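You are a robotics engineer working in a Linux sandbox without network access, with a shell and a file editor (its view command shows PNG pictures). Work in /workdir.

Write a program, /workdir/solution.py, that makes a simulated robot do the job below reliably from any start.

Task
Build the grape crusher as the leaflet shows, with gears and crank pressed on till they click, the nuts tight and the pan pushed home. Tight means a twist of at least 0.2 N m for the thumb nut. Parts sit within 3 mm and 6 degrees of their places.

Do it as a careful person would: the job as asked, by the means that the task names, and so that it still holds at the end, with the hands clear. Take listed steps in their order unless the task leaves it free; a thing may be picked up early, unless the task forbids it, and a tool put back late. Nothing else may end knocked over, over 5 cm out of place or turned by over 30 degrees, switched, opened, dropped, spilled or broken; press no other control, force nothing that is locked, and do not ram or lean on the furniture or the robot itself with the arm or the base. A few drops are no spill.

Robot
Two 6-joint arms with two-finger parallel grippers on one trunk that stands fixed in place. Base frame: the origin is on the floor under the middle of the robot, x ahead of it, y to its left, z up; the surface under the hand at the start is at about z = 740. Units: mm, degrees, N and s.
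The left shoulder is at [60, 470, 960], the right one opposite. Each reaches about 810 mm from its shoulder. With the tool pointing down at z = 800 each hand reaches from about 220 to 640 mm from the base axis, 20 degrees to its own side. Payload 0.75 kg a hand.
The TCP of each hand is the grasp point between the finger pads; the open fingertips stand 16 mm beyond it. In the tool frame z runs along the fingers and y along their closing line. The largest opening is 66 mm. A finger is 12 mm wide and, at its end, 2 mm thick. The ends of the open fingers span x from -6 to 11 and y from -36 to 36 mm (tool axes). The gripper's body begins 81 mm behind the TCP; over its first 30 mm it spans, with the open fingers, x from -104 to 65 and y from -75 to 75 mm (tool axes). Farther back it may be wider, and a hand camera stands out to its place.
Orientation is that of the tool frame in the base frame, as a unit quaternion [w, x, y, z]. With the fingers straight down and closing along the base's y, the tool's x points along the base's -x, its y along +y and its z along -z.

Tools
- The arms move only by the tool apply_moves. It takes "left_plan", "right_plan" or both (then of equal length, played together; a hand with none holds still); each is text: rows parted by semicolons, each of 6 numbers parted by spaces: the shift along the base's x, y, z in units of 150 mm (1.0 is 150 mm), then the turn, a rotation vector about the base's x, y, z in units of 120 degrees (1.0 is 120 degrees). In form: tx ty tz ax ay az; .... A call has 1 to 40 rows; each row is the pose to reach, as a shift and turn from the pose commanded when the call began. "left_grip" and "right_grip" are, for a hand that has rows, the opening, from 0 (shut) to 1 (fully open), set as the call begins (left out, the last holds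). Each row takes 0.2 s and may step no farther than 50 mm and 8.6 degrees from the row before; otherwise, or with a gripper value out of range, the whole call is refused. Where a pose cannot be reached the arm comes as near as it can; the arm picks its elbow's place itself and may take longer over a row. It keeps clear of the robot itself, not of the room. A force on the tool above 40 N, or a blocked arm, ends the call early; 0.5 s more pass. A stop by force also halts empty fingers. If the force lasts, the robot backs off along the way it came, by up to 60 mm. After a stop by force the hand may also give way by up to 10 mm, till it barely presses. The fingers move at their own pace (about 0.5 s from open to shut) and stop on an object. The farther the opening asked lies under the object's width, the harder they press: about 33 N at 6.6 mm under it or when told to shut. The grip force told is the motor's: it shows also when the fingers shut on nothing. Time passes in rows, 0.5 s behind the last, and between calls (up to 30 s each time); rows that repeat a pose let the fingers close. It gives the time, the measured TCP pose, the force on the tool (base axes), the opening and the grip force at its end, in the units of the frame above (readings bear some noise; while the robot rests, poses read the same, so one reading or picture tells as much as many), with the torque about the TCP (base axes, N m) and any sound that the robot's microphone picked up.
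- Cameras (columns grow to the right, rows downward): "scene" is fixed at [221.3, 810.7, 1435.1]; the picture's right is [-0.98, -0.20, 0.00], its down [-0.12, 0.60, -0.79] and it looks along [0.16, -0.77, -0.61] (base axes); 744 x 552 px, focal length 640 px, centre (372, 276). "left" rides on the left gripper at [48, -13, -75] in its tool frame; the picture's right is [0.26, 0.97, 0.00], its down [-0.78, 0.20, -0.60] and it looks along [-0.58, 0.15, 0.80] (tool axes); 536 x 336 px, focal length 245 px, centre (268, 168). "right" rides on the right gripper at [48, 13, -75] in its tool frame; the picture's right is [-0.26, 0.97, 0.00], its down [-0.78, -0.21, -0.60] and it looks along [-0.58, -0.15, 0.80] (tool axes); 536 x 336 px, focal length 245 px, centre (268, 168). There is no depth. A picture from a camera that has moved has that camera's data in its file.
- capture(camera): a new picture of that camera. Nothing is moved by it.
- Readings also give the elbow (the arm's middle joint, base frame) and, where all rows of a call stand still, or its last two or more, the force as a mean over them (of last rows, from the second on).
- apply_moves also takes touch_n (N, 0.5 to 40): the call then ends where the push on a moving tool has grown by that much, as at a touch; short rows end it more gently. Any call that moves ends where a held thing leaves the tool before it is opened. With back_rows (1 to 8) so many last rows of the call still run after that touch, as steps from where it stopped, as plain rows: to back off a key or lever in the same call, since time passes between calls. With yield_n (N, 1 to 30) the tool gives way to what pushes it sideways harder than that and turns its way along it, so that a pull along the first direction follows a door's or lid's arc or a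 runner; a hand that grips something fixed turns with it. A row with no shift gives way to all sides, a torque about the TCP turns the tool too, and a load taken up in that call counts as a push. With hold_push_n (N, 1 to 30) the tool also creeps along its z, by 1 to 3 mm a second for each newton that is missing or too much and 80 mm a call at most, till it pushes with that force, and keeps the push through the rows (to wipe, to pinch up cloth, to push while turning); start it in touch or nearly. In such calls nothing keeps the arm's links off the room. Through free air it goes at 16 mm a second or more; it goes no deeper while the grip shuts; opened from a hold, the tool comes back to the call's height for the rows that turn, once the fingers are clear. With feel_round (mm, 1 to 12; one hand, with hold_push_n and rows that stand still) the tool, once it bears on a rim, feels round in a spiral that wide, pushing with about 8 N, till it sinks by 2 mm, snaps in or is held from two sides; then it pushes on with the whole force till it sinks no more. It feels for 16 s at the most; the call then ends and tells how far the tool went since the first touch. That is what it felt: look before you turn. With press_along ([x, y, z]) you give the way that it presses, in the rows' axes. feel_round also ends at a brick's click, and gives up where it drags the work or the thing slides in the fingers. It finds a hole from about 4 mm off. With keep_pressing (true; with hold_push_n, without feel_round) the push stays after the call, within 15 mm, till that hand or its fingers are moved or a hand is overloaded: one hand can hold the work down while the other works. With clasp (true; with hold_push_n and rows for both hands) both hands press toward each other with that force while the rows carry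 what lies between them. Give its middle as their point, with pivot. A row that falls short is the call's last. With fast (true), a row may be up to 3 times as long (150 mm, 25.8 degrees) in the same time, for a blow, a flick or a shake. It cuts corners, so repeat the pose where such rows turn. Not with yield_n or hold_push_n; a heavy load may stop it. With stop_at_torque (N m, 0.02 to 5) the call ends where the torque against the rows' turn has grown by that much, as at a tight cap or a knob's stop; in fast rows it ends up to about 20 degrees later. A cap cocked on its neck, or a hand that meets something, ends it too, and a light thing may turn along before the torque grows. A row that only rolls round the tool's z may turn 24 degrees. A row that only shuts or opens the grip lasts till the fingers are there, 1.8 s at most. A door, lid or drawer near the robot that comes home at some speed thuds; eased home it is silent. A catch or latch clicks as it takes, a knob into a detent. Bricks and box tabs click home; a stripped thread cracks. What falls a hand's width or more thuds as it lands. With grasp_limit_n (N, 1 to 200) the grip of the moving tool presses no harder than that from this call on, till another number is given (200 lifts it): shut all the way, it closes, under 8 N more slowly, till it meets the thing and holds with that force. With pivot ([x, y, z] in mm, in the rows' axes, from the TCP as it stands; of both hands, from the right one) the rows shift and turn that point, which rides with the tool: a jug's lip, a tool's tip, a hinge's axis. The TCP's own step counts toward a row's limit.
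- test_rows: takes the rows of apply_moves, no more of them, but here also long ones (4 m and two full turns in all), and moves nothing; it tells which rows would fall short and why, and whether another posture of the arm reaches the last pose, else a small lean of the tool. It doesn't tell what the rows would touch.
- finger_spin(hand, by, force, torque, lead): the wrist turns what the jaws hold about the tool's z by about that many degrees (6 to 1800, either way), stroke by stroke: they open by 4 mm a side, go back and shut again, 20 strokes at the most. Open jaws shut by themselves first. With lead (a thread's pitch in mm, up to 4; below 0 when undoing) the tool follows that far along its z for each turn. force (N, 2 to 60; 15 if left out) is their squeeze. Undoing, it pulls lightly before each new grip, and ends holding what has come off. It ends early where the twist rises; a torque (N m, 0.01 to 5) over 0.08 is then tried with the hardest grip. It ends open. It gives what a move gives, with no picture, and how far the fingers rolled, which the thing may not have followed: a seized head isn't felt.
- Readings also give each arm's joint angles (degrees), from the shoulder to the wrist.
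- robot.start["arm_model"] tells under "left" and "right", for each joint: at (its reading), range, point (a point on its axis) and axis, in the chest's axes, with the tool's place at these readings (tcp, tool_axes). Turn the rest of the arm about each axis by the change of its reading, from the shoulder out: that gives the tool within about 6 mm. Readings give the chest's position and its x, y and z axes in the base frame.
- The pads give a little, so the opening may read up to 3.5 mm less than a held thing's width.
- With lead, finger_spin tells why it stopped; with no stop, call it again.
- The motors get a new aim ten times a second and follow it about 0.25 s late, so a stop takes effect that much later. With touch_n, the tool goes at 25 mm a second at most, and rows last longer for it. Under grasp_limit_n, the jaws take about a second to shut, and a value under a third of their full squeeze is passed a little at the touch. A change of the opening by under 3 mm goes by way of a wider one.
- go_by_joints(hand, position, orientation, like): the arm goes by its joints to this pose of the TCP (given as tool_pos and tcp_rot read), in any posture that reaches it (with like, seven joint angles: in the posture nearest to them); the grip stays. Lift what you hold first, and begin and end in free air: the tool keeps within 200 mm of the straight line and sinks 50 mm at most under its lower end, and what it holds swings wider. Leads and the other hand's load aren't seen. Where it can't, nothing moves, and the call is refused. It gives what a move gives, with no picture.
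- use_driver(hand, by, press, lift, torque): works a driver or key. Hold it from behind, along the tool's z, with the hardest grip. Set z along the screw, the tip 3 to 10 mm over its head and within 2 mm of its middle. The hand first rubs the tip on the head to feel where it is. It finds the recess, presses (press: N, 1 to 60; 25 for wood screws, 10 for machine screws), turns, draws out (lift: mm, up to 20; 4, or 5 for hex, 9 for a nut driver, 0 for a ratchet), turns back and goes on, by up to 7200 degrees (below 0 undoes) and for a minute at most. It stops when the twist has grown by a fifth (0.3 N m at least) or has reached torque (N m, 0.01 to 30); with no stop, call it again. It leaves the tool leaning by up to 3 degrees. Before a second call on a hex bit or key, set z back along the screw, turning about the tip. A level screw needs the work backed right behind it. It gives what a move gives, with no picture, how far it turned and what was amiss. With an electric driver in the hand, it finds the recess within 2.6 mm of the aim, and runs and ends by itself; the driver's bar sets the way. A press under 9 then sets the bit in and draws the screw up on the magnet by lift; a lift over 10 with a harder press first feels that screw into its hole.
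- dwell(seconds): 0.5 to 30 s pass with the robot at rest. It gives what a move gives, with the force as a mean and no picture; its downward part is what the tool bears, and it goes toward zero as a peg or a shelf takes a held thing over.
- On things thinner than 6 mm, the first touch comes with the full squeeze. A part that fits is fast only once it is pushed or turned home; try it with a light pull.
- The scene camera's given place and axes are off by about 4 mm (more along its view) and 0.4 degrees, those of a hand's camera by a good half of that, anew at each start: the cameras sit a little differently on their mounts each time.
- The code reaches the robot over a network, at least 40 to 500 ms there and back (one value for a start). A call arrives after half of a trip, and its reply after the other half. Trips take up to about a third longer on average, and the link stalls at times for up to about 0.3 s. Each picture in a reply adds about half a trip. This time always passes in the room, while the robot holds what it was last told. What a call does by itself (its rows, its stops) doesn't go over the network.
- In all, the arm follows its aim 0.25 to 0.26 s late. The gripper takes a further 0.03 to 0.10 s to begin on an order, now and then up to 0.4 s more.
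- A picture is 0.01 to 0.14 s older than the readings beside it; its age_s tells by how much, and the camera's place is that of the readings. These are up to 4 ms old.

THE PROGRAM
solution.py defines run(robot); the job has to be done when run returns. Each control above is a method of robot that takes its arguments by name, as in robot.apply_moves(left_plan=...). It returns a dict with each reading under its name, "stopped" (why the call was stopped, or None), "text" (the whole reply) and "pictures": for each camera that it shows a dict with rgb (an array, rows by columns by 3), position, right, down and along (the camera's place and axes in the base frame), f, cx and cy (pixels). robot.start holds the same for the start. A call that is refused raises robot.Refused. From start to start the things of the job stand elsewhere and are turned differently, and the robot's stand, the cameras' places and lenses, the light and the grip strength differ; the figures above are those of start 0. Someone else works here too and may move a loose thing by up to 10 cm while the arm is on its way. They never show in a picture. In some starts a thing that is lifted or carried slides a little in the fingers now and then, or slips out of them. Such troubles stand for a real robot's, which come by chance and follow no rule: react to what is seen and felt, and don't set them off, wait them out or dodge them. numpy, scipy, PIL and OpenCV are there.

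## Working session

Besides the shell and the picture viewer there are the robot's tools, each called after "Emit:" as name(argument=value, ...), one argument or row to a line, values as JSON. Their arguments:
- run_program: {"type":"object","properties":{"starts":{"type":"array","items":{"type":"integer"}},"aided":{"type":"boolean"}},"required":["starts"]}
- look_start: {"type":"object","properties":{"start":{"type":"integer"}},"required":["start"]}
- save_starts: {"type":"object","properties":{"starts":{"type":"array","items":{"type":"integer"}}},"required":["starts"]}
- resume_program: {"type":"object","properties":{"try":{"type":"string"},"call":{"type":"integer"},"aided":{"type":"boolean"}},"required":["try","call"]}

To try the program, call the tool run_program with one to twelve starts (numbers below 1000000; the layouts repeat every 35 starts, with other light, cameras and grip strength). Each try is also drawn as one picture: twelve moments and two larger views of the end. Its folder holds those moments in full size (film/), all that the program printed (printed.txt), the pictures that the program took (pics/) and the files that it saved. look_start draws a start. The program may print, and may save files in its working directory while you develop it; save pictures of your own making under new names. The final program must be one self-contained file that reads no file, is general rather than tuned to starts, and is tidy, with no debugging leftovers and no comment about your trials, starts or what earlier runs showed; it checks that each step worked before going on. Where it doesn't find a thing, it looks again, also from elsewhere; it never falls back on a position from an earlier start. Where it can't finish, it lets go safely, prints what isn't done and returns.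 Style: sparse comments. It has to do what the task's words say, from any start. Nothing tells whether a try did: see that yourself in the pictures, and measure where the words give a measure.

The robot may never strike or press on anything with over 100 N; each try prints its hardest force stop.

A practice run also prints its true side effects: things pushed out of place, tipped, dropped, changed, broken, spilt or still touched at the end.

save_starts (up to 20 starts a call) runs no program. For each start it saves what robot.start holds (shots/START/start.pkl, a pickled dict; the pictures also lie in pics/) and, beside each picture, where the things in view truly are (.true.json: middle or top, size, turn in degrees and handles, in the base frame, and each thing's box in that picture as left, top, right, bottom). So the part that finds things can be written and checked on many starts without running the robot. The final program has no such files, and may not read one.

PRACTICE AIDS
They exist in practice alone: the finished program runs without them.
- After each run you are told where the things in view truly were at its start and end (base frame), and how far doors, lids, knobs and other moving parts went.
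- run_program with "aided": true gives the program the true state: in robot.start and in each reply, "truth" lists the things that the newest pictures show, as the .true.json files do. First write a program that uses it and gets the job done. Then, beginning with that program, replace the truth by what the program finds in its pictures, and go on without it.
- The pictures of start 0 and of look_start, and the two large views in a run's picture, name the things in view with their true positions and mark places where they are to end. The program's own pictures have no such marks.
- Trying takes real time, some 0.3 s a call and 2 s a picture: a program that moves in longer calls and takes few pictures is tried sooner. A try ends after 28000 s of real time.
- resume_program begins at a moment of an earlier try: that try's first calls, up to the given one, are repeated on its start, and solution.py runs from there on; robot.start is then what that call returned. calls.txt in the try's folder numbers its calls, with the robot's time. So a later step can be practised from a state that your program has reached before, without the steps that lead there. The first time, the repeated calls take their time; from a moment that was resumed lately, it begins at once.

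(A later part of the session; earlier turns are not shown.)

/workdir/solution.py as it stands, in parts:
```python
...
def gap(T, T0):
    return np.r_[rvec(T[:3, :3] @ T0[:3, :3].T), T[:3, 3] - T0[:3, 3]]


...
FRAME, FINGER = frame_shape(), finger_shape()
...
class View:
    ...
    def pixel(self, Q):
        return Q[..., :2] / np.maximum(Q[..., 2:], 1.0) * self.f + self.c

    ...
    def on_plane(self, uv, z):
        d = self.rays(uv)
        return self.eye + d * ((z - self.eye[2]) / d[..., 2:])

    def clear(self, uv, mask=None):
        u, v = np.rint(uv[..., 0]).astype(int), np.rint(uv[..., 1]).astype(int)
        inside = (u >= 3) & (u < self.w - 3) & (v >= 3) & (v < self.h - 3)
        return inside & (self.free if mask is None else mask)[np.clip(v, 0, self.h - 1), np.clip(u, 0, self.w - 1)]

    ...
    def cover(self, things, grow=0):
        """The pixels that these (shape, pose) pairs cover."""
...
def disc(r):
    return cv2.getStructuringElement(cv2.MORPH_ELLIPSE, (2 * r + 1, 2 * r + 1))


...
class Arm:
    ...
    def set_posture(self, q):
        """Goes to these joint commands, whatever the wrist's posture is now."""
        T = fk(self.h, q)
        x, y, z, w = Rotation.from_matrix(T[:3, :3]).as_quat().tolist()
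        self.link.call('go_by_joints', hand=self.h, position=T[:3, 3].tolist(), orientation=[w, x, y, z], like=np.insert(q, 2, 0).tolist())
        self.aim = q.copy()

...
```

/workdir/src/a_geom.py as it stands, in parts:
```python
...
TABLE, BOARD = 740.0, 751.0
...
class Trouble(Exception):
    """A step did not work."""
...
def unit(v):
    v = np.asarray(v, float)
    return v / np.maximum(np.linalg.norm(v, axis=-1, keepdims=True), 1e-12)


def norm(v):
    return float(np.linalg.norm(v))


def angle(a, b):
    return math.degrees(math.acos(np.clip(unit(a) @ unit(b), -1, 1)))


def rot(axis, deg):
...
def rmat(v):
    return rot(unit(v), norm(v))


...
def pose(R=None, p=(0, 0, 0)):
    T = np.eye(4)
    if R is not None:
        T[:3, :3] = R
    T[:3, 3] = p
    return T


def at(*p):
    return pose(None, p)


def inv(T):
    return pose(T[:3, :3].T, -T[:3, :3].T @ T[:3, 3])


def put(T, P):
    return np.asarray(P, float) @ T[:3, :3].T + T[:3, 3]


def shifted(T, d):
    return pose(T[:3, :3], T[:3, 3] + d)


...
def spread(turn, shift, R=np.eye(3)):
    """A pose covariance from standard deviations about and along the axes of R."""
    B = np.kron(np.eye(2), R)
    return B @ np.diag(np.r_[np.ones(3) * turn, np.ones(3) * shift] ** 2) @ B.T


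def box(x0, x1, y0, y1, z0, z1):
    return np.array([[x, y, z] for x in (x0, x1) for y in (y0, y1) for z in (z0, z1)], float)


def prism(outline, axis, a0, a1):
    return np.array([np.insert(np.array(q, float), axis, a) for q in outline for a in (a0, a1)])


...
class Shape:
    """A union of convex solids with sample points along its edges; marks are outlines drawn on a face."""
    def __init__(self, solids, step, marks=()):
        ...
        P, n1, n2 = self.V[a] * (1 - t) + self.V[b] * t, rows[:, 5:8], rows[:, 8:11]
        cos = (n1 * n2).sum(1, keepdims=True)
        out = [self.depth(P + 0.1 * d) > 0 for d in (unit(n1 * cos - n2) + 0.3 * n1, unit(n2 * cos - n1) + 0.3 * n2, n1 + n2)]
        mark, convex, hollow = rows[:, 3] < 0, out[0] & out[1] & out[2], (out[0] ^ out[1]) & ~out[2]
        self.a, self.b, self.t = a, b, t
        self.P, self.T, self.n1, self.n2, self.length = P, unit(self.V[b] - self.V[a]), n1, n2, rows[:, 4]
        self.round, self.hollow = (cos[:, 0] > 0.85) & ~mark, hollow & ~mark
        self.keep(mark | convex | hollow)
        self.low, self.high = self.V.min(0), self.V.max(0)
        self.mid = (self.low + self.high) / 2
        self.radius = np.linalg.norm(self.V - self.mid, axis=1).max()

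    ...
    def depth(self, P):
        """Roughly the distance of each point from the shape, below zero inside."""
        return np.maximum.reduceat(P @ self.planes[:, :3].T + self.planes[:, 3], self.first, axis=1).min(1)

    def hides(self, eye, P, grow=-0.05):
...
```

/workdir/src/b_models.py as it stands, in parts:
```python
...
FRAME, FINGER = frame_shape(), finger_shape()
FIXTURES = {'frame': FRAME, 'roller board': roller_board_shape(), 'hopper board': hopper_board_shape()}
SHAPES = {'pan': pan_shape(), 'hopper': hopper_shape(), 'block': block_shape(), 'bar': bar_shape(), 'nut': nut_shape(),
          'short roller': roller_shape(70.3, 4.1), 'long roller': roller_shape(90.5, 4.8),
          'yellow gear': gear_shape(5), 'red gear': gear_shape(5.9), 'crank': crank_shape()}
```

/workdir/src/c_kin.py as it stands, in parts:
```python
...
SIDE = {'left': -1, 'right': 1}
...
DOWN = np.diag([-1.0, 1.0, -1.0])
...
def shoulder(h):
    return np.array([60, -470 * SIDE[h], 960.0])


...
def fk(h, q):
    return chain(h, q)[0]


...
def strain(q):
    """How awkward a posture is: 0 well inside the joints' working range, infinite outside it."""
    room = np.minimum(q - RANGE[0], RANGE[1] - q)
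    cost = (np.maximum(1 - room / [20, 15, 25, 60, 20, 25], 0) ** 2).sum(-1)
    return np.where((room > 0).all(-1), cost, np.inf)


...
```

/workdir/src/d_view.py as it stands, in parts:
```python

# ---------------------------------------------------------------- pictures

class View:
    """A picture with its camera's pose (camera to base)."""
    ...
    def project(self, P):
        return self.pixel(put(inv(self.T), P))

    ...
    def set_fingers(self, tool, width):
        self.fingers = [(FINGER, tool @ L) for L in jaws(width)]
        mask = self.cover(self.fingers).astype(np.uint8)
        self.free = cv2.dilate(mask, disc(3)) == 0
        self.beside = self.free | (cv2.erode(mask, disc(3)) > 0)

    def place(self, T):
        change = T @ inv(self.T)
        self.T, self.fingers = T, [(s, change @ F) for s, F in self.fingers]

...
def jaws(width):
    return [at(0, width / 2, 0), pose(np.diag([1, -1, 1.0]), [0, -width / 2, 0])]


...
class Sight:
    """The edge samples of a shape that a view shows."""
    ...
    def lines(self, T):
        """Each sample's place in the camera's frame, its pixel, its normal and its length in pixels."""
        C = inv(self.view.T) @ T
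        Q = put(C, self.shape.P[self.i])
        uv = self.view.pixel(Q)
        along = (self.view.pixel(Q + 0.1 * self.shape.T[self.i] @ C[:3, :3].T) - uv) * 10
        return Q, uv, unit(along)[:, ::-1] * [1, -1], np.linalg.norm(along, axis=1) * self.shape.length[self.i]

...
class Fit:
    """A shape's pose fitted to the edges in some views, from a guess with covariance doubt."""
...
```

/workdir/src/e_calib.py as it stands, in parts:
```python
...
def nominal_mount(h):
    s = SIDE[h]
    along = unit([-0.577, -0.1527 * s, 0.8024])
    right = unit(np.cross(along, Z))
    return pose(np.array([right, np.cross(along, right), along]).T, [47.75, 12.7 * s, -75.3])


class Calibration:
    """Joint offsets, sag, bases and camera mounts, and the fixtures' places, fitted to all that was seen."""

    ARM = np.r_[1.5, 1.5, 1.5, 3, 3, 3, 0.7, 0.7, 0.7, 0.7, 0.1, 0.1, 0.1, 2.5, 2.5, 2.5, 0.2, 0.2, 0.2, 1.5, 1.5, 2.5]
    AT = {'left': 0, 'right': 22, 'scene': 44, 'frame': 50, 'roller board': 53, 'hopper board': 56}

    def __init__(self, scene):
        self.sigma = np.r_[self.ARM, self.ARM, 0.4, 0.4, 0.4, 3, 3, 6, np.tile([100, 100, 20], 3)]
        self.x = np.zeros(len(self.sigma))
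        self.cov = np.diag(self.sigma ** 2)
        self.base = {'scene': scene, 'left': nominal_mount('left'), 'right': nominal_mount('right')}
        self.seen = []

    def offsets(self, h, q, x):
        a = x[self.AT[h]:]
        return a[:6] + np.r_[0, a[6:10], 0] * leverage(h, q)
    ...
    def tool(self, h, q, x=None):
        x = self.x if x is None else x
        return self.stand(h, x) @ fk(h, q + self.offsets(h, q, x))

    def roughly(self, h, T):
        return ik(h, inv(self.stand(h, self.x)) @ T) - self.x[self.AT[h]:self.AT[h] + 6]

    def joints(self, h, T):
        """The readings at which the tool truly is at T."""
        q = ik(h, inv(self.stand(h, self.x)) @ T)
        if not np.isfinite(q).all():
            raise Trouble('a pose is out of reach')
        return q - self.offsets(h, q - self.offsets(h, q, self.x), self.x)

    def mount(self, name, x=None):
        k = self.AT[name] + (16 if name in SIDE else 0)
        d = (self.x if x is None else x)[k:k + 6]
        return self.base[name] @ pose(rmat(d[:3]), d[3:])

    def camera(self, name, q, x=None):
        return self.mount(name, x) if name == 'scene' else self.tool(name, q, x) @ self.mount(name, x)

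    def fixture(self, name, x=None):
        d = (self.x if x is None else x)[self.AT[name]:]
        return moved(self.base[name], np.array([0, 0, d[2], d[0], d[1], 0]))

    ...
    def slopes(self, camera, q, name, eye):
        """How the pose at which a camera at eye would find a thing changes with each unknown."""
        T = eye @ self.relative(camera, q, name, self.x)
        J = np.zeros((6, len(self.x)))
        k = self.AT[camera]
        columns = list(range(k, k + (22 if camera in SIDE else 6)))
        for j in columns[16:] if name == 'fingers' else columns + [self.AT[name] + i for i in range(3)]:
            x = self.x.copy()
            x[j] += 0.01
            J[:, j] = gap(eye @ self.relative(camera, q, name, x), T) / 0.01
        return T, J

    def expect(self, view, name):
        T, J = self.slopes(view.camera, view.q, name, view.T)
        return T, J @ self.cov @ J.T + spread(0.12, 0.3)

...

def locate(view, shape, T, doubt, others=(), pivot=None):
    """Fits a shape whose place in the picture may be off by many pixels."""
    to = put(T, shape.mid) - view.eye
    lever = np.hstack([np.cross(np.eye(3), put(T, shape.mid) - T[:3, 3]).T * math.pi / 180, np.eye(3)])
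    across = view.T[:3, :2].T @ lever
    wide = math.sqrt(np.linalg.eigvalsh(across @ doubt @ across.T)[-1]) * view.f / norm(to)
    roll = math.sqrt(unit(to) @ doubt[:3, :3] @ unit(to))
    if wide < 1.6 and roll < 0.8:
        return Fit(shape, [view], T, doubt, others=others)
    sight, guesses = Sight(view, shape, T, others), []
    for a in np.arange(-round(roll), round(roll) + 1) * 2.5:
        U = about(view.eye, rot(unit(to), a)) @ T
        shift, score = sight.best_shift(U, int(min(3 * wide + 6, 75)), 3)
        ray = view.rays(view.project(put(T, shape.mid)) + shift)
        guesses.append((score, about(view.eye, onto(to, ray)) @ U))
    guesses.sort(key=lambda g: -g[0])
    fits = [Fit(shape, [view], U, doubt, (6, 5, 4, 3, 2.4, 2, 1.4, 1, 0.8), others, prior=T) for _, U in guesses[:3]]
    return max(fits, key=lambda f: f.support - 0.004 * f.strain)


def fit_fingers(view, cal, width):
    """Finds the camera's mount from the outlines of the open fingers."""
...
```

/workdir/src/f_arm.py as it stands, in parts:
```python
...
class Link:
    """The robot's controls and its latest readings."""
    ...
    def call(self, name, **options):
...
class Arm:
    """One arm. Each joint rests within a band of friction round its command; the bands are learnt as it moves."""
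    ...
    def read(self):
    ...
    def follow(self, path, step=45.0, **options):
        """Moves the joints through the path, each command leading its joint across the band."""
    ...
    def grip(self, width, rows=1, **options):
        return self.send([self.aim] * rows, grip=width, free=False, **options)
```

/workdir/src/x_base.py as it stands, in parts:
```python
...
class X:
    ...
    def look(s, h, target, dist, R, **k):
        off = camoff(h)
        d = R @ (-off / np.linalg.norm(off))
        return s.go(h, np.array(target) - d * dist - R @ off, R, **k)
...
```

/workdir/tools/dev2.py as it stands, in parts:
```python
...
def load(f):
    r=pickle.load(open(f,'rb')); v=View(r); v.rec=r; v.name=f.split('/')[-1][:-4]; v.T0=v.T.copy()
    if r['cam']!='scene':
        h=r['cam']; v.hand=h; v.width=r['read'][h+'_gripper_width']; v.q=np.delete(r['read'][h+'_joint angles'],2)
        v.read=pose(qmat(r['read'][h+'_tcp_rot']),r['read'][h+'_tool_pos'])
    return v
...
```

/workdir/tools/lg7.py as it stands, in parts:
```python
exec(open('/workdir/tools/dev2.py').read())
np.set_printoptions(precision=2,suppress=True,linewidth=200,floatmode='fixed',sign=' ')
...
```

```bash
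cd /workdir && python3 - <<'EOF'
s=open('src/a_geom.py').read()
s=s.replace("""        self.low, self.high = self.V.min(0), self.V.max(0)
""","""        self.dots = np.vstack([self.V, self.P])
        self.low, self.high = self.V.min(0), self.V.max(0)
""")
s=s.rstrip('\n')+'''


def apart(a, A, b, B, enough):
    """Roughly the gap between two placed shapes, if it is less than enough."""
    C = inv(B) @ A
    middle = put(C, a.mid)
    if norm(middle - np.clip(middle, b.low, b.high)) > a.radius + enough:
        return enough
    for shape, P in ((b, put(C, a.dots)), (a, put(inv(C), b.dots))):
        P = P[((P > shape.low - enough) & (P < shape.high + enough)).all(1)]
        if len(P):
            enough = min(enough, shape.depth(P).min())
    return enough
'''
open('src/a_geom.py','w').write(s)
s=open('src/e_calib.py').read()
s=s.replace("""    AT = {'left': 0, 'right': 22, 'scene': 44, 'frame': 50, 'roller board': 53, 'hopper board': 56}

    def __init__(self, scene):
        self.sigma = np.r_[self.ARM, self.ARM, 0.4, 0.4, 0.4, 3, 3, 6, np.tile([100, 100, 20], 3)]""","""    AT = {'left': 0, 'right': 22, 'frame': 44, 'roller board': 47, 'hopper board': 50}

    def __init__(self):
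        self.sigma = np.r_[self.ARM, self.ARM, 20, 20, 3, np.tile([8, 8, 2], 2)]""")
s=s.replace("self.base = {'scene': scene, 'left': nominal_mount('left'), 'right': nominal_mount('right')}","self.base = {h: nominal_mount(h) for h in SIDE}")
s=s.replace("""    def mount(self, name, x=None):
        k = self.AT[name] + (16 if name in SIDE else 0)
        d = (self.x if x is None else x)[k:k + 6]
        return self.base[name] @ pose(rmat(d[:3]), d[3:])

    def camera(self, name, q, x=None):
        return self.mount(name, x) if name == 'scene' else self.tool(name, q, x) @ self.mount(name, x)
""","""    def mount(self, h, x=None):
        d = (self.x if x is None else x)[self.AT[h] + 16:self.AT[h] + 22]
        return self.base[h] @ pose(rmat(d[:3]), d[3:])

    def camera(self, h, q, x=None):
        return self.tool(h, q, x) @ self.mount(h, x)
""")
s=s.replace("columns = list(range(k, k + (22 if camera in SIDE else 6)))","columns = list(range(k, k + 22))")
s=s.replace("def locate(view, shape, T, doubt, others=(), pivot=None):","def locate(view, shape, T, doubt, others=()):")
s=s.replace("view.camera","view.hand")
open('src/e_calib.py','w').write(s)
EOF
cat > src/g_room.py <<'EOF'


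# ---------------------------------------------------------------- the work place

def hand_shapes(h):
    blade = FINGER.solids[0].copy()
    blade[:4] = [(x, y, 16) for x in (9.5, -4) for y in (0, 2)]
    body = [box(-18, 18, -75, 75, -98, -73), box(-24, 24, -26, 26, -130, -98), box(-36, 36, -36, 36, -235, -125),
            prism([(-104, -88), (-62, -100), (-20, -115), (-20, -140), (-108, -122)], 1, -23, 23),
            put(nominal_mount(h), box(-9, 9, -9, 9, -19, -1))]
    return Shape([blade] + FINGER.solids[1:], 3), Shape(body, 7)


HANDS = {h: hand_shapes(h) for h in SIDE}
LEAFLET = Shape([prism([(250, 25), (375, 275), (420, 275), (420, 25)], 1, -235, 235)], 20)
PARKED = np.array([-12, -42, 130, 0, 85, 0.0])
ON_BOARDS = {'short roller': ('roller board', at(0, 0, 36)), 'long roller': ('roller board', at(0, -70, 36)),
             'yellow gear': ('roller board', at(42.5, -136.1, 55.3)), 'red gear': ('roller board', at(42.5, -200.1, 55.3)),
             'crank': ('hopper board', at(12.6, 0, 80.5))}


class Thing:
    """Something on the table; its pose is kept relative to a fixture if it has an anchor."""

    def __init__(self, cal, kind, shape, local, anchor=None, state='fixed'):
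        self.cal, self.kind, self.shape, self.local, self.anchor, self.state = cal, kind, shape, local, anchor, state

    @property
    def T(self):
        return self.cal.fixture(self.anchor) @ self.local if self.anchor else self.local

    def put_at(self, T, anchor=None):
        self.anchor, self.local = anchor, inv(self.cal.fixture(anchor)) @ T if anchor else T


def leaning(azimuth, tilt, roll):
    """The tool's axes when it points down, tilted toward an azimuth."""
    return rot(rot(Z, azimuth) @ -Y, tilt) @ rot(Z, azimuth + roll) @ DOWN


class Bench:
    """What stands where, and how the hands get about and look."""

    def __init__(self, robot):
        self.link, self.cal, self.things = Link(robot), Calibration(), []
        self.arms = self.link.arms = {h: Arm(self.link, h, self.cal) for h in SIDE}

    def add(self, kind, shape, local, anchor=None, state='fixed'):
        self.things.append(Thing(self.cal, kind, shape, local, anchor, state))
        return self.things[-1]

    def around(self, *skip):
        return [(t.shape, t.T) for t in self.things if t.state != 'held' and t not in skip]

    def ground(self, P):
        """The height of the table or the board under each point."""
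        z = np.full(np.shape(P)[:-1], TABLE)
        for t in self.things:
            if t.kind.endswith('board'):
                Q = put(inv(t.T), P)[..., :2]
                z[((Q > t.shape.low[:2]) & (Q < t.shape.high[:2])).all(-1)] = TABLE + 10.5
        return z

    @staticmethod
    def gap_to(shape, T, others, enough):
        enough = min(enough, put(T, shape.V)[:, 2].min() - TABLE)
        for other, U in others:
            enough = apart(shape, T, other, U, enough)
        return enough

    def room(self, h, T, width, others, enough=8.0):
        """The free space round a hand; its body needs more of it than its fingers."""
        finger, body = HANDS[h]
        enough = self.gap_to(body, T, others, enough + 4) - 4
        for L in jaws(width):
            enough = self.gap_to(finger, T @ L, others, enough)
        return enough

    def way_is_clear(self, arm, marks, others):
        def room(T):
            free = self.room(arm.h, T, arm.width, others, 16)
            return self.gap_to(arm.held.shape, T @ arm.hold, others, free) if arm.held else free

        ends = [self.cal.tool(arm.h, q) for q in (marks[0], marks[-1])]
        rooms = [room(T) for T in ends]
        for a, b in zip(marks, marks[1:]):
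            for share in np.linspace(0, 1, 2 + int(np.abs(b - a).max() / 2.5))[1:]:
                T = self.cal.tool(arm.h, a + (b - a) * share)
                if room(T) < min(15, *(r - 1.5 + 0.2 * norm(T[:3, 3] - E[:3, 3]) for r, E in zip(rooms, ends))):
                    return False
        return True

    def travel(self, arm, goal, step=45.0):
        """Goes to a pose or to joint angles by a way that is clear of everything known."""
        for other in self.arms.values():
            if other is not arm and np.abs(other.q - PARKED).max() > 8:
                self.route(other, PARKED, 45.0)
        self.route(arm, arm.joints(goal) if goal.ndim == 2 else goal, step)

    def route(self, arm, goal, step):
        def lifts(q):
            T = self.cal.tool(arm.h, q)
            found = [[]]
            for up, back in ((0, 60), (50, 0), (60, 50), (120, 0), (130, 50), (210, 40)):
                via = self.cal.roughly(arm.h, shifted(T, Z * up - T[:3, 2] * back))
                if np.isfinite(strain(via)) and np.abs(via - q).max() < 70:
                    found.append([via])
            return found

        high = np.array([(arm.q[0] + goal[0]) / 2, -25, 95, 0, 80, (arm.q[5] + goal[5]) / 2])
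        routes = [[arm.q] + a + middle + b + [goal] for a in lifts(arm.q) for b in lifts(goal) for middle in ([], [high])]
        routes.sort(key=lambda r: np.abs(np.diff(r, axis=0) * [1, 1, 1, 0.5, 0.5, 0.3]).max(1).sum() + 3 * len(r))
        others = self.around()
        for marks in routes:
            if self.way_is_clear(arm, marks, others):
                stop = arm.follow(marks[1:], step)
                if stop:
                    raise Trouble('the %s arm was stopped on its way: %s' % (arm.h, stop))
                return
        raise Trouble('the %s arm finds no free way' % arm.h)

    # ------------------------------------------------------------ looking

    def view_of(self, arm, picture):
        view = View(picture)
        view.hand, view.q, view.T = arm.h, arm.q.copy(), self.cal.camera(arm.h, arm.q)
        view.set_fingers(arm.T, arm.width)
        return view

    def snap(self, arm, calibrate=True):
        view = self.view_of(arm, self.link.call('capture', camera=arm.h)['pictures'][arm.h])
        if calibrate and not arm.held:
            self.calibrate(view)
        return view

    def refresh(self, *views):
        for view in views:
            view.place(self.cal.camera(view.hand, view.q))

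    def calibrate(self, view, names=tuple(FIXTURES)):
        """Fits the fixtures that a view shows, and learns from them."""
        taken = False
        for thing in self.things:
            if thing.kind in names:
                self.refresh(view)
                T, doubt = self.cal.expect(view, thing.kind)
                others = self.around(thing)
                sight = Sight(view, thing.shape, T, others)
                if len(sight.i) > 40 and sight.lines(T)[3].sum() > 250:
                    fit = locate(view, thing.shape, T, doubt, others, spread(0.12, 0.3) if thing.kind == 'frame' else spread(0.4, 1.5))
                    if fit.support > 0.6 and fit.strain < 30:
                        self.cal.add(view, thing.kind, fit)
                        taken = True
        self.refresh(view)
        return taken

    def viewpoints(self, h, point, distance):
        """Tool poses that show a point over the fingertips, with their joints and what they cost."""
        x, y, _ = point - shoulder(h)
        outward = math.degrees(math.atan2(y, x))
        R = [leaning(outward + a, tilt, roll) for tilt in (0, 18, 34, 50) for a in ((-70, -35, 0, 35, 70) if tilt else (0,))
             for roll in range(-135, 181, 45)]
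        spot = self.cal.mount(h)[:3, 3] + unit([-0.29, -0.06 * SIDE[h], 1]) * distance
        T = np.array([pose(r, point - r @ spot) for r in R])
        q = self.cal.roughly(h, T)
        return T, q, strain(q) + np.abs((q - self.arms[h].q) * [1, 1, 1, 0.6, 0.6, 0.5]).max(1) / 90

    def look_at(self, point, distance, arms=None, unlike=(), skip=(), slope=55, size=12):
        """Takes a picture of a point, from another side than the views that it shall be unlike."""
        others, options = self.around(*skip), []
        rim = point + np.array([[0, 0, 0], [1, 0, 0], [-1, 0, 0], [0, 1, 0], [0, -1, 0]]) * size
        for arm in arms or self.arms.values():
            for T, q, cost in zip(*self.viewpoints(arm.h, point, distance)):
                if np.isfinite(cost):
                    eye = put(T, self.cal.mount(arm.h)[:3, 3])
                    cost += ((angle(point - eye, -Z) - 90 + slope) / 25) ** 2
                    cost += sum(3 * max(1 - angle(point - eye, point - v.eye) / 40, 0) for v in unlike)
                    options.append((cost, arm, T, eye))
        best = None
        for cost, arm, T, eye in sorted(options, key=lambda o: o[0]):
            if best and cost > best[0]:
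                break
            if self.room(arm.h, T, 66, self.around(), 20) > 14:
                cost += 4 * np.any([shape.hides(put(inv(U), eye), put(inv(U), rim)) for shape, U in others] or [[False]], 0).mean()
                if not best or cost < best[0]:
                    best = cost, arm, T
        if not best:
            raise Trouble('no hand can look at a place')
        _, arm, T = best
        self.travel(arm, T)
        if arm.opening < 60 and not arm.held:
            arm.grip(66)
        return self.snap(arm)
EOF
python3 - <<'EOF'
s=open('/workdir/src/e_calib.py').read()
s=s.replace("def locate(view, shape, T, doubt, others=()):","def locate(view, shape, T, doubt, others=(), slack=spread(0.12, 0.3)):")
s=s.replace("return Fit(shape, [view], T, doubt, others=others)","return Fit(shape, [view], T, doubt, others=others, slack=slack)")
s=s.replace("others, prior=T) for _, U","others, prior=T, slack=slack) for _, U")
open('/workdir/src/e_calib.py','w').write(s)
exec(open('/workdir/tools/dev2.py').read())
print(fk('right',PARKED), strain(PARKED))
v=View(pickle.load(open('/workdir/shots/0/start.pkl','rb'))['pictures']['right']); v.T=nominal_mount('right'); v.set_fingers(np.eye(4),66)
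print(v.project(v.eye+unit([-0.29, -0.06, 1])*150), v.project(np.array([3,0,16.])), v.project(np.array([3,33,16.])),v.project(np.array([3,-33,16.])))
print(leaning(0,30,0))
EOF
```

```text
[[  -0.97    0.21    0.12  224.11]
 [   0.21    0.98   -0.03 -504.88]
 [  -0.12    0.     -0.99 1035.01]
 [   0.      0.      0.      1.  ]] 0.0
[271.56  77.43] [265.49 125.81] [346.89 106.32] [191.83 143.46]
[[-0.87  0.    0.5 ]
 [ 0.    1.    0.  ]
 [-0.5   0.   -0.87]]
```

```bash
cd /workdir && sed -i 's/self.ARM, self.ARM, 20, 20, 3,/self.ARM, self.ARM, 30, 30, 4,/' src/e_calib.py && cat > src/h_find.py <<'EOF'


# ---------------------------------------------------------------- finding things

CELLS = np.array([(x, y, TABLE + 12) for x in range(260, 780, 25) for y in range(-660, 530, 25) if math.hypot(x - 60, abs(y) - 470) < 750])


class Finder(Bench):
    """Finds the fixtures and the loose parts."""

    def begin(self):
        for h, arm in self.arms.items():
            fit_fingers(self.view_of(arm, self.link.last['pictures'][h]), self.cal, arm.width)
        for arm in self.arms.values():
            arm.set_posture(arm.q)
        self.views = []
        self.find_frame()
        self.survey()

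    def find_frame(self):
        for h, y in (('left', -20), ('right', -80), ('left', 150), ('right', -250)):
            view = self.look_at(np.array([480, y, TABLE + 50]), 380, [self.arms[h]], slope=35)
            r, g, b = np.moveaxis(view.img, 2, 0)
            pixels = np.stack(np.meshgrid(np.arange(view.w), np.arange(view.h)), -1)
            green = (g > 1.15 * r + 3) & (g > 1.1 * b + 3) & view.free & (view.on_plane(pixels, TABLE + 50)[..., 0] < 700)
            n, labels, stats, middles = cv2.connectedComponentsWithStats(cv2.morphologyEx(green.astype(np.uint8), cv2.MORPH_CLOSE, disc(2)))
            if n < 2 or stats[1:, 4].max() < 2500:
                continue
            middle = view.on_plane(middles[1 + stats[1:, 4].argmax()], TABLE + 50)
            T = at(middle[0], middle[1], TABLE)
            for _ in range(4):
                T = shifted(T, middle - view.on_plane(pixels[view.cover([(FRAME, T)]) & view.free].mean(0), TABLE + 50))
            self.cal.base['frame'] = T
            self.frame = self.add('frame', FRAME, np.eye(4), 'frame')
            if self.calibrate(view):
                break
            self.things.remove(self.frame)
        else:
            raise Trouble('the frame is not found')
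        self.add('leaflet', LEAFLET, np.eye(4), 'frame')
        self.views.append(view)
        for arm in sorted(self.arms.values(), key=lambda a: a.h != h):
            views = [view] if arm.h == h else []
            while len(views) < 3:
                views.append(self.look_at(put(self.frame.T, [0, 0, 80]), 360 - 55 * len(views), [arm], views, [self.frame]))
                self.views.append(views[-1])

    def survey(self):
        """Takes pictures till the whole table has been in sight."""
        need = np.ones(len(CELLS))
        for view in self.views:
            need[self.shown(view)] *= 0.3
        for arm in sorted(self.arms.values(), key=lambda a: -np.abs(a.q - PARKED).max()):
            mine = CELLS[:, 1] * SIDE[arm.h] < self.frame.T[1, 3] * SIDE[arm.h] + 40
            points = CELLS[mine][arm.dice.permutation(mine.sum())[:30]]
            T, q = (np.concatenate(a) for a in zip(*(self.viewpoints(arm.h, p, 330)[:2] for p in points)))
            keep = np.isfinite(strain(q)) & (T[:, 2, 3] > TABLE + 190)
            T, q = T[keep], q[keep]
            model = [v for v in self.views if v.hand == arm.h][0]
            eyes = T @ self.cal.mount(arm.h)
            sees = np.array([self.shown(model, E, False) for E in eyes])
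            while True:
                gain = sees @ (need * mine)
                worth = gain / (1.5 + strain(q) + np.abs((q - arm.q) * [1, 1, 1, 0.6, 0.6, 0.5]).max(1) / 60)
                top = [k for k in np.argsort(-worth)[:15] if self.room(arm.h, T[k], 66, self.around(), 30) > 25]
                if not top or (need[mine] == 1).mean() < 0.02 or gain.max() < 12:
                    break
                k = max(top, key=lambda k: worth[k] / max(gain[k], 1) * (self.shown(model, eyes[k]) @ (need * mine)))
                self.travel(arm, T[k])
                self.views.append(self.snap(arm))
                need[self.shown(self.views[-1])] *= 0.1
                sees[k] = False

    def shown(self, view, eye=None, hiding=True):
        """Which cells of the table a view shows well, or would show from another place."""
        eye = view.T if eye is None else eye
        Q = put(inv(eye), CELLS)
        far = np.linalg.norm(Q, axis=1)
        ok = view.clear(view.pixel(Q * [1.06, 1.1, 1])) & view.clear(view.pixel(Q)) & (Q[:, 2] > 50) & (Q[:, 2] < 390) & (eye[2, 3] - TABLE > 0.5 * far)
        for shape, T in self.around() if hiding else ():
            ok[ok] = ~shape.hides(put(inv(T), eye[:3, 3]), put(inv(T), CELLS[ok] + Z * 6))
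        return ok
EOF
cat > src/x_dev.py <<'EOF'

import pickle, time as _time
_LOG = open('log.txt', 'w')
def say(*a):
    _LOG.write(' '.join(np.array2string(np.asarray(x), precision=2, suppress_small=True) if isinstance(x, np.ndarray) else '%.2f' % x if isinstance(x, float) else str(x) for x in a) + '\n'); _LOG.flush()
_N = [0]
TRUTH = {}
_snap, _call = Bench.view_of, Link.call
def _view_of(self, arm, picture):
    v = _snap(self, arm, picture); v.n = _N[0]; _N[0] += 1
    pickle.dump(dict(pic={k: picture[k] for k in ('position', 'right', 'down', 'along', 'f', 'cx', 'cy')}, rgb=cv2.imencode('.png', v.rgb[..., ::-1])[1], hand=arm.h, q=arm.q, width=arm.width, x=self.cal.x.copy(), base=dict(self.cal.base),
        things=[(t.kind, t.state, t.T) for t in self.things], hold=(arm.held.kind, arm.hold) if arm.held else None, time=self.link.last['time'], truth=self.link.truth), open('v%03d.pkl' % v.n, 'wb'))
    say('  view', v.n, arm.h, 't', float(self.link.last['time']), 'call', self.link.n)
    return v
Bench.view_of = _view_of
Link.n, Link.truth = 0, None
def _linkcall(self, name, **k):
    r = _call(self, name, **k); self.n += 1
    if 'truth' in r: self.truth = r['truth']
    if r.get('stopped'): say('  STOP', name, r['stopped'])
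    return r
Link.call = _linkcall
_add = Calibration.add
def _caladd(self, view, name, fit):
    T = self.expect(view, name)[0]; _add(self, view, name, fit)
    say('    cal', name, 'sup', float(fit.support), 'size', int(fit.size), 'strain', float(fit.strain), gap(fit.T, T))
Calibration.add = _caladd
EOF
cat > src/t4.py <<'EOF'

def run(robot):
    b = Finder(robot); t0 = _time.process_time()
    b.begin()
    say('surveyed', len(b.views), 'cpu', _time.process_time() - t0, b.frame.T[:3, 3], b.cal.x[:44])
    pickle.dump((b.cal.x, b.cal.cov, b.cal.seen, b.cal.base), open('cal.pkl', 'wb'))
EOF
cat src/[a-k]_*.py src/x_dev.py src/t4.py > solution.py
```

```text
(no output)
```

Emit:
run_program(
  starts=[1,6],
  aided=true,
)

```text
start 1: the program ran to its end; ended at 150 s after 107 calls; force stops 0; side effects: none; picture: runs/016_start1/film.png
truly, at the start (base frame, mm): mash pan middle [360.0, 218.0, 773.0], turned 62.0 degrees; bearing block middle [385.0, -182.0, 748.0], turned -125.0 degrees; bearing block middle [485.0, -16.0, 749.0], turned -16.0 degrees; bearing block middle [370.0, -103.0, 748.0], turned -151.0 degrees; bearing block middle [512.0, 282.0, 754.0], turned 90.0 degrees; short shaft roller middle [468.0, -344.0, 776.0], turned -92.0 degrees; long shaft roller middle [456.0, -413.0, 776.0], turned -92.0 degrees; clamp bar middle [442.0, -275.0, 749.0], turned -178.0 degrees; clamp bar middle [665.0, -358.0, 749.0], turned 86.0 degrees; hopper middle [561.0, 136.0, 776.0], turned 7.0 degrees; gear middle [512.0, -481.0, 795.0], turned -92.0 degrees; gear middle [510.0, -545.0, 795.0], turned -92.0 degrees; crank middle [382.0, 52.0, 798.0], turned -90.0 degrees; thumb nut middle [306.0, -510.0, 748.0], turned -43.0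 degrees; thumb nut middle [311.0, -571.0, 748.0], turned 134.0 degrees; thumb nut middle [589.0, -495.0, 759.0], turned -79.0 degrees
truly, at the end (base frame, mm): mash pan middle [360.0, 218.0, 773.0], turned 62.0 degrees; bearing block middle [385.0, -182.0, 748.0], turned -125.0 degrees; bearing block middle [485.0, -16.0, 749.0], turned -16.0 degrees; bearing block middle [370.0, -103.0, 748.0], turned -151.0 degrees; bearing block middle [512.0, 282.0, 754.0], turned 90.0 degrees; short shaft roller middle [468.0, -344.0, 776.0], turned -92.0 degrees; long shaft roller middle [456.0, -413.0, 776.0], turned -92.0 degrees; clamp bar middle [442.0, -275.0, 749.0], turned -178.0 degrees; clamp bar middle [665.0, -358.0, 749.0], turned 86.0 degrees; hopper middle [561.0, 136.0, 776.0], turned 7.0 degrees; gear middle [512.0, -481.0, 795.0], turned -92.0 degrees; gear middle [510.0, -545.0, 795.0], turned -92.0 degrees; crank middle [382.0, 52.0, 798.0], turned -90.0 degrees; thumb nut middle [306.0, -510.0, 748.0], turned -43.0 degrees; thumb nut middle [537.0, -585.0, 750.0], turned 50.0 degrees; thumb nut middle [311.0, -571.0, 748.0], turned 134.0 degrees

start 6: the program ran to its end; ended at 70 s after 39 calls; force stops 0; side effects: none; picture: runs/016_start6/film.png
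truly, at the start (base frame, mm): mash pan middle [373.0, 262.0, 773.0], turned -66.0 degrees; bearing block middle [399.0, -106.0, 748.0], turned -114.0 degrees; bearing block middle [313.0, 117.0, 748.0], turned 6.0 degrees; bearing block middle [600.0, 138.0, 759.0], turned -179.0 degrees; bearing block middle [629.0, 17.0, 748.0], turned 50.0 degrees; short shaft roller middle [455.0, -294.0, 776.0], turned -90.0 degrees; long shaft roller middle [445.0, -364.0, 776.0], turned -90.0 degrees; clamp bar middle [701.0, -403.0, 750.0], turned -180.0 degrees; clamp bar middle [694.0, -344.0, 750.0], turned -171.0 degrees; hopper middle [576.0, 334.0, 776.0], turned -107.0 degrees; gear middle [503.0, -430.0, 795.0], turned -90.0 degrees; gear middle [503.0, -494.0, 795.0], turned -90.0 degrees; crank middle [450.0, 104.0, 798.0], turned -86.0 degrees; thumb nut middle [306.0, -355.0, 748.0], turned -84.0 degrees; thumb nut middle [398.0, -535.0, 752.0], turned 179.0 degrees; thumb nut middle [635.0, -460.0, 759.0], turned -125.0 degrees
truly, at the end (base frame, mm): mash pan middle [373.0, 262.0, 773.0], turned -66.0 degrees; bearing block middle [399.0, -106.0, 748.0], turned -114.0 degrees; bearing block middle [313.0, 117.0, 748.0], turned 6.0 degrees; bearing block middle [600.0, 138.0, 759.0], turned -179.0 degrees; bearing block middle [629.0, 17.0, 748.0], turned 50.0 degrees; short shaft roller middle [455.0, -294.0, 776.0], turned -90.0 degrees; long shaft roller middle [445.0, -364.0, 776.0], turned -90.0 degrees; clamp bar middle [701.0, -403.0, 750.0], turned -180.0 degrees; clamp bar middle [694.0, -344.0, 750.0], turned -171.0 degrees; hopper middle [576.0, 334.0, 776.0], turned -107.0 degrees; gear middle [503.0, -430.0, 795.0], turned -90.0 degrees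; gear middle [503.0, -494.0, 795.0], turned -90.0 degrees; crank middle [450.0, 104.0, 798.0], turned -86.0 degrees; thumb nut middle [306.0, -355.0, 748.0], turned -84.0 degrees; thumb nut middle [398.0, -535.0, 752.0], turned 179.0 degrees; thumb nut middle [635.0, -460.0, 759.0], turned -125.0 degrees
```

```bash
cd /workdir && cat runs/016_start1/log.txt; tail -30 runs/016_start6/log.txt
```

```text
  view 0 left t 0.00 call 0
  view 1 right t 0.00 call 0
  view 2 left t 7.70 call 5
    cal frame sup 0.75 size 1397 strain 2.50 [  2.26   1.65  -0.29  29.97  -2.37 -12.9 ]
  view 3 left t 13.40 call 7
    cal frame sup 0.78 size 1706 strain 1.18 [ 0.21  0.16 -0.05 -1.16 -1.05  1.48]
  view 4 left t 16.20 call 9
    cal frame sup 0.75 size 2092 strain 3.42 [-0.06  0.34 -0.03 -1.31  0.06  0.03]
  view 5 right t 23.90 call 12
    cal frame sup 0.79 size 1655 strain 0.95 [ 1.9   1.12  0.56 -6.8  12.14  9.33]
  view 6 right t 27.20 call 14
    cal frame sup 0.76 size 1767 strain 1.64 [-0.48 -0.11  0.19  0.98 -1.02  0.93]
  view 7 right t 31.00 call 16
    cal frame sup 0.82 size 1960 strain 1.33 [0.05 0.05 0.02 2.32 0.09 1.75]
  view 8 right t 34.40 call 18
    cal frame sup 0.88 size 517 strain 4.02 [ 0.05  0.11 -0.04 -0.24  2.45  0.23]
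  view 9 right t 37.00 call 20
  view 10 right t 39.50 call 22
    cal frame sup 0.85 size 653 strain 3.15 [-0.07  0.   -0.09 -0.84  1.13 -0.48]
  view 11 right t 41.30 call 24
    cal frame sup 0.86 size 676 strain 2.01 [ 0.03  0.06  0.01  0.46  0.03 -0.31]
  view 12 right t 44.50 call 26
    cal frame sup 0.85 size 860 strain 1.38 [ 0.09  0.05 -0.05  0.    0.54 -0.06]
  view 13 right t 47.20 call 28
    cal frame sup 0.80 size 2052 strain 1.81 [ 0.08  0.03  0.    0.2  -0.4   0.26]
  view 14 right t 50.90 call 30
    cal frame sup 0.77 size 1801 strain 2.16 [-0.03 -0.04  0.02 -0.31  0.6  -0.01]
  view 15 right t 53.80 call 32
    cal frame sup 0.77 size 1855 strain 0.37 [ 0.02  0.04 -0.03 -0.06 -0.03  0.17]
  view 16 right t 57.10 call 34
    cal frame sup 0.89 size 688 strain 2.99 [ 0.01  0.06 -0.01 -0.51  0.52 -0.15]
  view 17 right t 58.60 call 36
    cal frame sup 0.84 size 869 strain 2.67 [ 0.04  0.05  0.01  0.47  0.04 -0.26]
  view 18 right t 60.50 call 38
    cal frame sup 0.81 size 916 strain 1.33 [ 0.07  0.03 -0.01  0.06  0.27  0.51]
  view 19 right t 63.50 call 40
    cal frame sup 0.74 size 1229 strain 2.67 [ 0.09  0.03  0.03 -0.4   0.13  0.39]
  view 20 right t 66.00 call 42
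    cal frame sup 0.74 size 1846 strain 4.96 [-0.05 -0.28 -0.02  0.23  0.02 -0.01]
  view 21 right t 68.30 call 44
    cal frame sup 0.75 size 2036 strain 6.37 [-0.06 -0.26 -0.05  0.58 -0.13  0.08]
  view 22 right t 71.10 call 46
    cal frame sup 0.77 size 1646 strain 2.10 [-0.05  0.1   0.   -0.03  0.43  0.03]
  view 23 right t 72.80 call 48
    cal frame sup 0.76 size 1315 strain 0.80 [-0.04  0.08 -0.05  0.04 -0.12 -0.15]
  view 24 right t 74.50 call 50
    cal frame sup 0.76 size 1119 strain 0.63 [ 0.03 -0.06  0.03  0.15  0.01 -0.09]
  view 25 right t 77.10 call 52
    cal frame sup 0.77 size 2073 strain 2.57 [ 0.   -0.1  -0.    0.33 -0.26  0.24]
  view 26 right t 79.40 call 54
    cal frame sup 0.84 size 1207 strain 0.98 [ 0.07 -0.05  0.02  0.26  0.1   0.17]
  view 27 right t 81.40 call 56
    cal frame sup 0.81 size 736 strain 0.70 [-0.01  0.05 -0.03  0.04  0.26  0.06]
  view 28 right t 82.90 call 58
    cal frame sup 0.75 size 464 strain 0.86 [ 0.02 -0.01  0.03 -0.26  0.06 -0.19]
  view 29 right t 85.30 call 60
    cal frame sup 0.85 size 1070 strain 1.25 [ 0.04 -0.01 -0.    0.25 -0.17 -0.21]
  view 30 right t 87.40 call 62
    cal frame sup 0.83 size 1251 strain 2.05 [ 0.12 -0.01  0.01  0.01  0.33  0.2 ]
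  view 31 right t 89.30 call 64
    cal frame sup 0.84 size 918 strain 0.47 [ 0.03  0.04 -0.01 -0.04  0.17  0.09]
  view 32 right t 91.90 call 66
    cal frame sup 0.84 size 1785 strain 1.59 [ 0.13  0.02  0.01  0.05 -0.07 -0.23]
  view 33 right t 94.20 call 68
    cal frame sup 0.86 size 688 strain 0.78 [ 0.01 -0.01  0.02 -0.19  0.22  0.03]
  view 34 right t 97.60 call 70
    cal frame sup 0.83 size 1952 strain 3.81 [ 0.03  0.01 -0.04 -0.4   0.44  0.43]
  view 35 right t 100.20 call 72
    cal frame sup 0.76 size 2043 strain 2.96 [-0.08 -0.07 -0.03 -0.35 -0.26  0.26]
  view 36 right t 101.90 call 74
    cal frame sup 0.80 size 1146 strain 0.88 [-0.06 -0.04 -0.01  0.   -0.26 -0.07]
  view 37 right t 103.60 call 76
    cal frame sup 0.76 size 1791 strain 0.89 [-0.04  0.03  0.02 -0.24 -0.09 -0.15]
  view 38 right t 105.20 call 78
    cal frame sup 0.80 size 1682 strain 0.49 [-0.05 -0.03  0.    0.02 -0.17 -0.04]
  view 39 right t 108.80 call 80
    cal frame sup 0.79 size 2028 strain 1.18 [ 0.05  0.02  0.04  0.1  -0.1   0.29]
  view 40 right t 112.20 call 82
    cal frame sup 0.80 size 1550 strain 0.50 [-0.01  0.05  0.01 -0.18 -0.03 -0.09]
  view 41 right t 114.20 call 84
    cal frame sup 0.74 size 1841 strain 0.81 [-0.01  0.   -0.01 -0.29  0.01  0.08]
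  view 42 right t 116.60 call 86
    cal frame sup 0.79 size 1519 strain 1.16 [ 0.05 -0.06 -0.02 -0.08  0.28 -0.04]
  view 43 right t 121.70 call 88
    cal frame sup 0.79 size 2004 strain 5.22 [ 0.1   0.01 -0.04 -0.82  0.44 -0.28]
  view 44 right t 123.70 call 90
    cal frame sup 0.79 size 2144 strain 0.57 [ 0.02 -0.    0.01 -0.25  0.08 -0.05]
  view 45 right t 126.00 call 92
    cal frame sup 0.80 size 1822 strain 1.77 [-0.06  0.04 -0.04 -0.33 -0.1  -0.36]
  view 46 right t 128.60 call 94
    cal frame sup 0.78 size 1363 strain 1.94 [-0.12  0.04 -0.08 -0.08  0.28 -0.07]
  view 47 right t 130.70 call 96
    cal frame sup 0.79 size 969 strain 1.41 [-0.07  0.03  0.06 -0.02  0.35  0.14]
  view 48 left t 141.20 call 99
  view 49 left t 143.30 call 101
  view 50 left t 145.20 call 103
  view 51 left t 147.40 call 105
  view 52 left t 149.80 call 107
    cal frame sup 0.60 size 216 strain 0.31 [-0.02  0.   -0.07  0.2  -0.49  0.23]
surveyed 51 cpu 7.48 [ 535.29 -147.07  740.  ] [ 0.1   0.43 -0.61 -0.92 -0.87  2.13  0.1  -0.17 -0.08 -0.42 -0.02  0.02
 -0.   -0.03  0.6  -0.78 -0.04  0.12  0.06  0.82  0.74  1.64  0.79  0.4
 -0.2  -1.37 -1.93 -0.01 -0.22 -0.51  0.03  0.06 -0.24  0.28  0.   -0.26
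 -0.51  1.44  0.08 -0.15 -0.12  0.61 -1.28  3.51]
    cal frame sup 0.84 size 1849 strain 3.47 [ 0.71 -0.22 -0.17 -4.68  4.04 -8.21]
  view 4 left t 16.20 call 9
    cal frame sup 0.80 size 1834 strain 0.53 [-0.2  -0.14 -0.07  0.49 -1.04  1.15]
  view 5 right t 24.70 call 12
    cal frame sup 0.79 size 1678 strain 3.89 [ -2.03   2.39   1.    -9.04  -0.59 -13.37]
  view 6 right t 28.00 call 14
    cal frame sup 0.77 size 1757 strain 2.92 [-0.53  0.4   0.63 -2.57  1.4  -0.96]
  view 7 right t 32.00 call 16
    cal frame sup 0.82 size 2006 strain 0.93 [ 0.    0.04  0.13 -0.53  0.    1.28]
  view 8 right t 35.50 call 18
    cal frame sup 0.85 size 322 strain 10.67 [ 0.21  0.1   0.03 -1.03  4.12  2.54]
  view 9 right t 37.80 call 20
    cal frame sup 0.85 size 498 strain 1.61 [ 0.04 -0.1  -0.01  0.71  0.23  0.38]
  view 10 right t 40.00 call 22
  view 11 right t 42.00 call 24
    cal frame sup 0.86 size 311 strain 4.42 [ 0.01 -0.01  0.02 -1.36 -0.1  -0.37]
  view 12 right t 44.40 call 26
    cal frame sup 0.79 size 273 strain 2.68 [ 0.01 -0.04  0.05  0.77 -0.41 -0.  ]
  view 13 right t 47.80 call 28
    cal frame sup 0.82 size 2116 strain 5.72 [-0.06 -0.17 -0.03  0.03 -0.97 -0.07]
  view 14 left t 58.10 call 31
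  view 15 left t 60.00 call 33
  view 16 left t 62.60 call 35
  view 17 left t 66.20 call 37
    cal frame sup 0.86 size 1148 strain 5.88 [ 0.08 -0.13  0.11 -0.6   1.71 -1.8 ]
  view 18 left t 69.70 call 39
surveyed 17 cpu 4.03 [529.77 -98.   740.  ] [-1.3   0.06  0.37  3.12 -0.   -0.46  0.07  0.   -0.35 -0.3   0.04 -0.06
  0.01  0.22  2.16  2.19 -0.25 -0.01 -0.01 -0.15  0.17 -2.31 -0.65  0.02
  0.38  2.78 -0.4  -3.16 -0.29 -0.59 -0.08 -0.04  0.07  0.2  -0.   -0.21
 -2.36 -0.03  0.16  0.15  0.08  0.79 -3.45  4.19]
```

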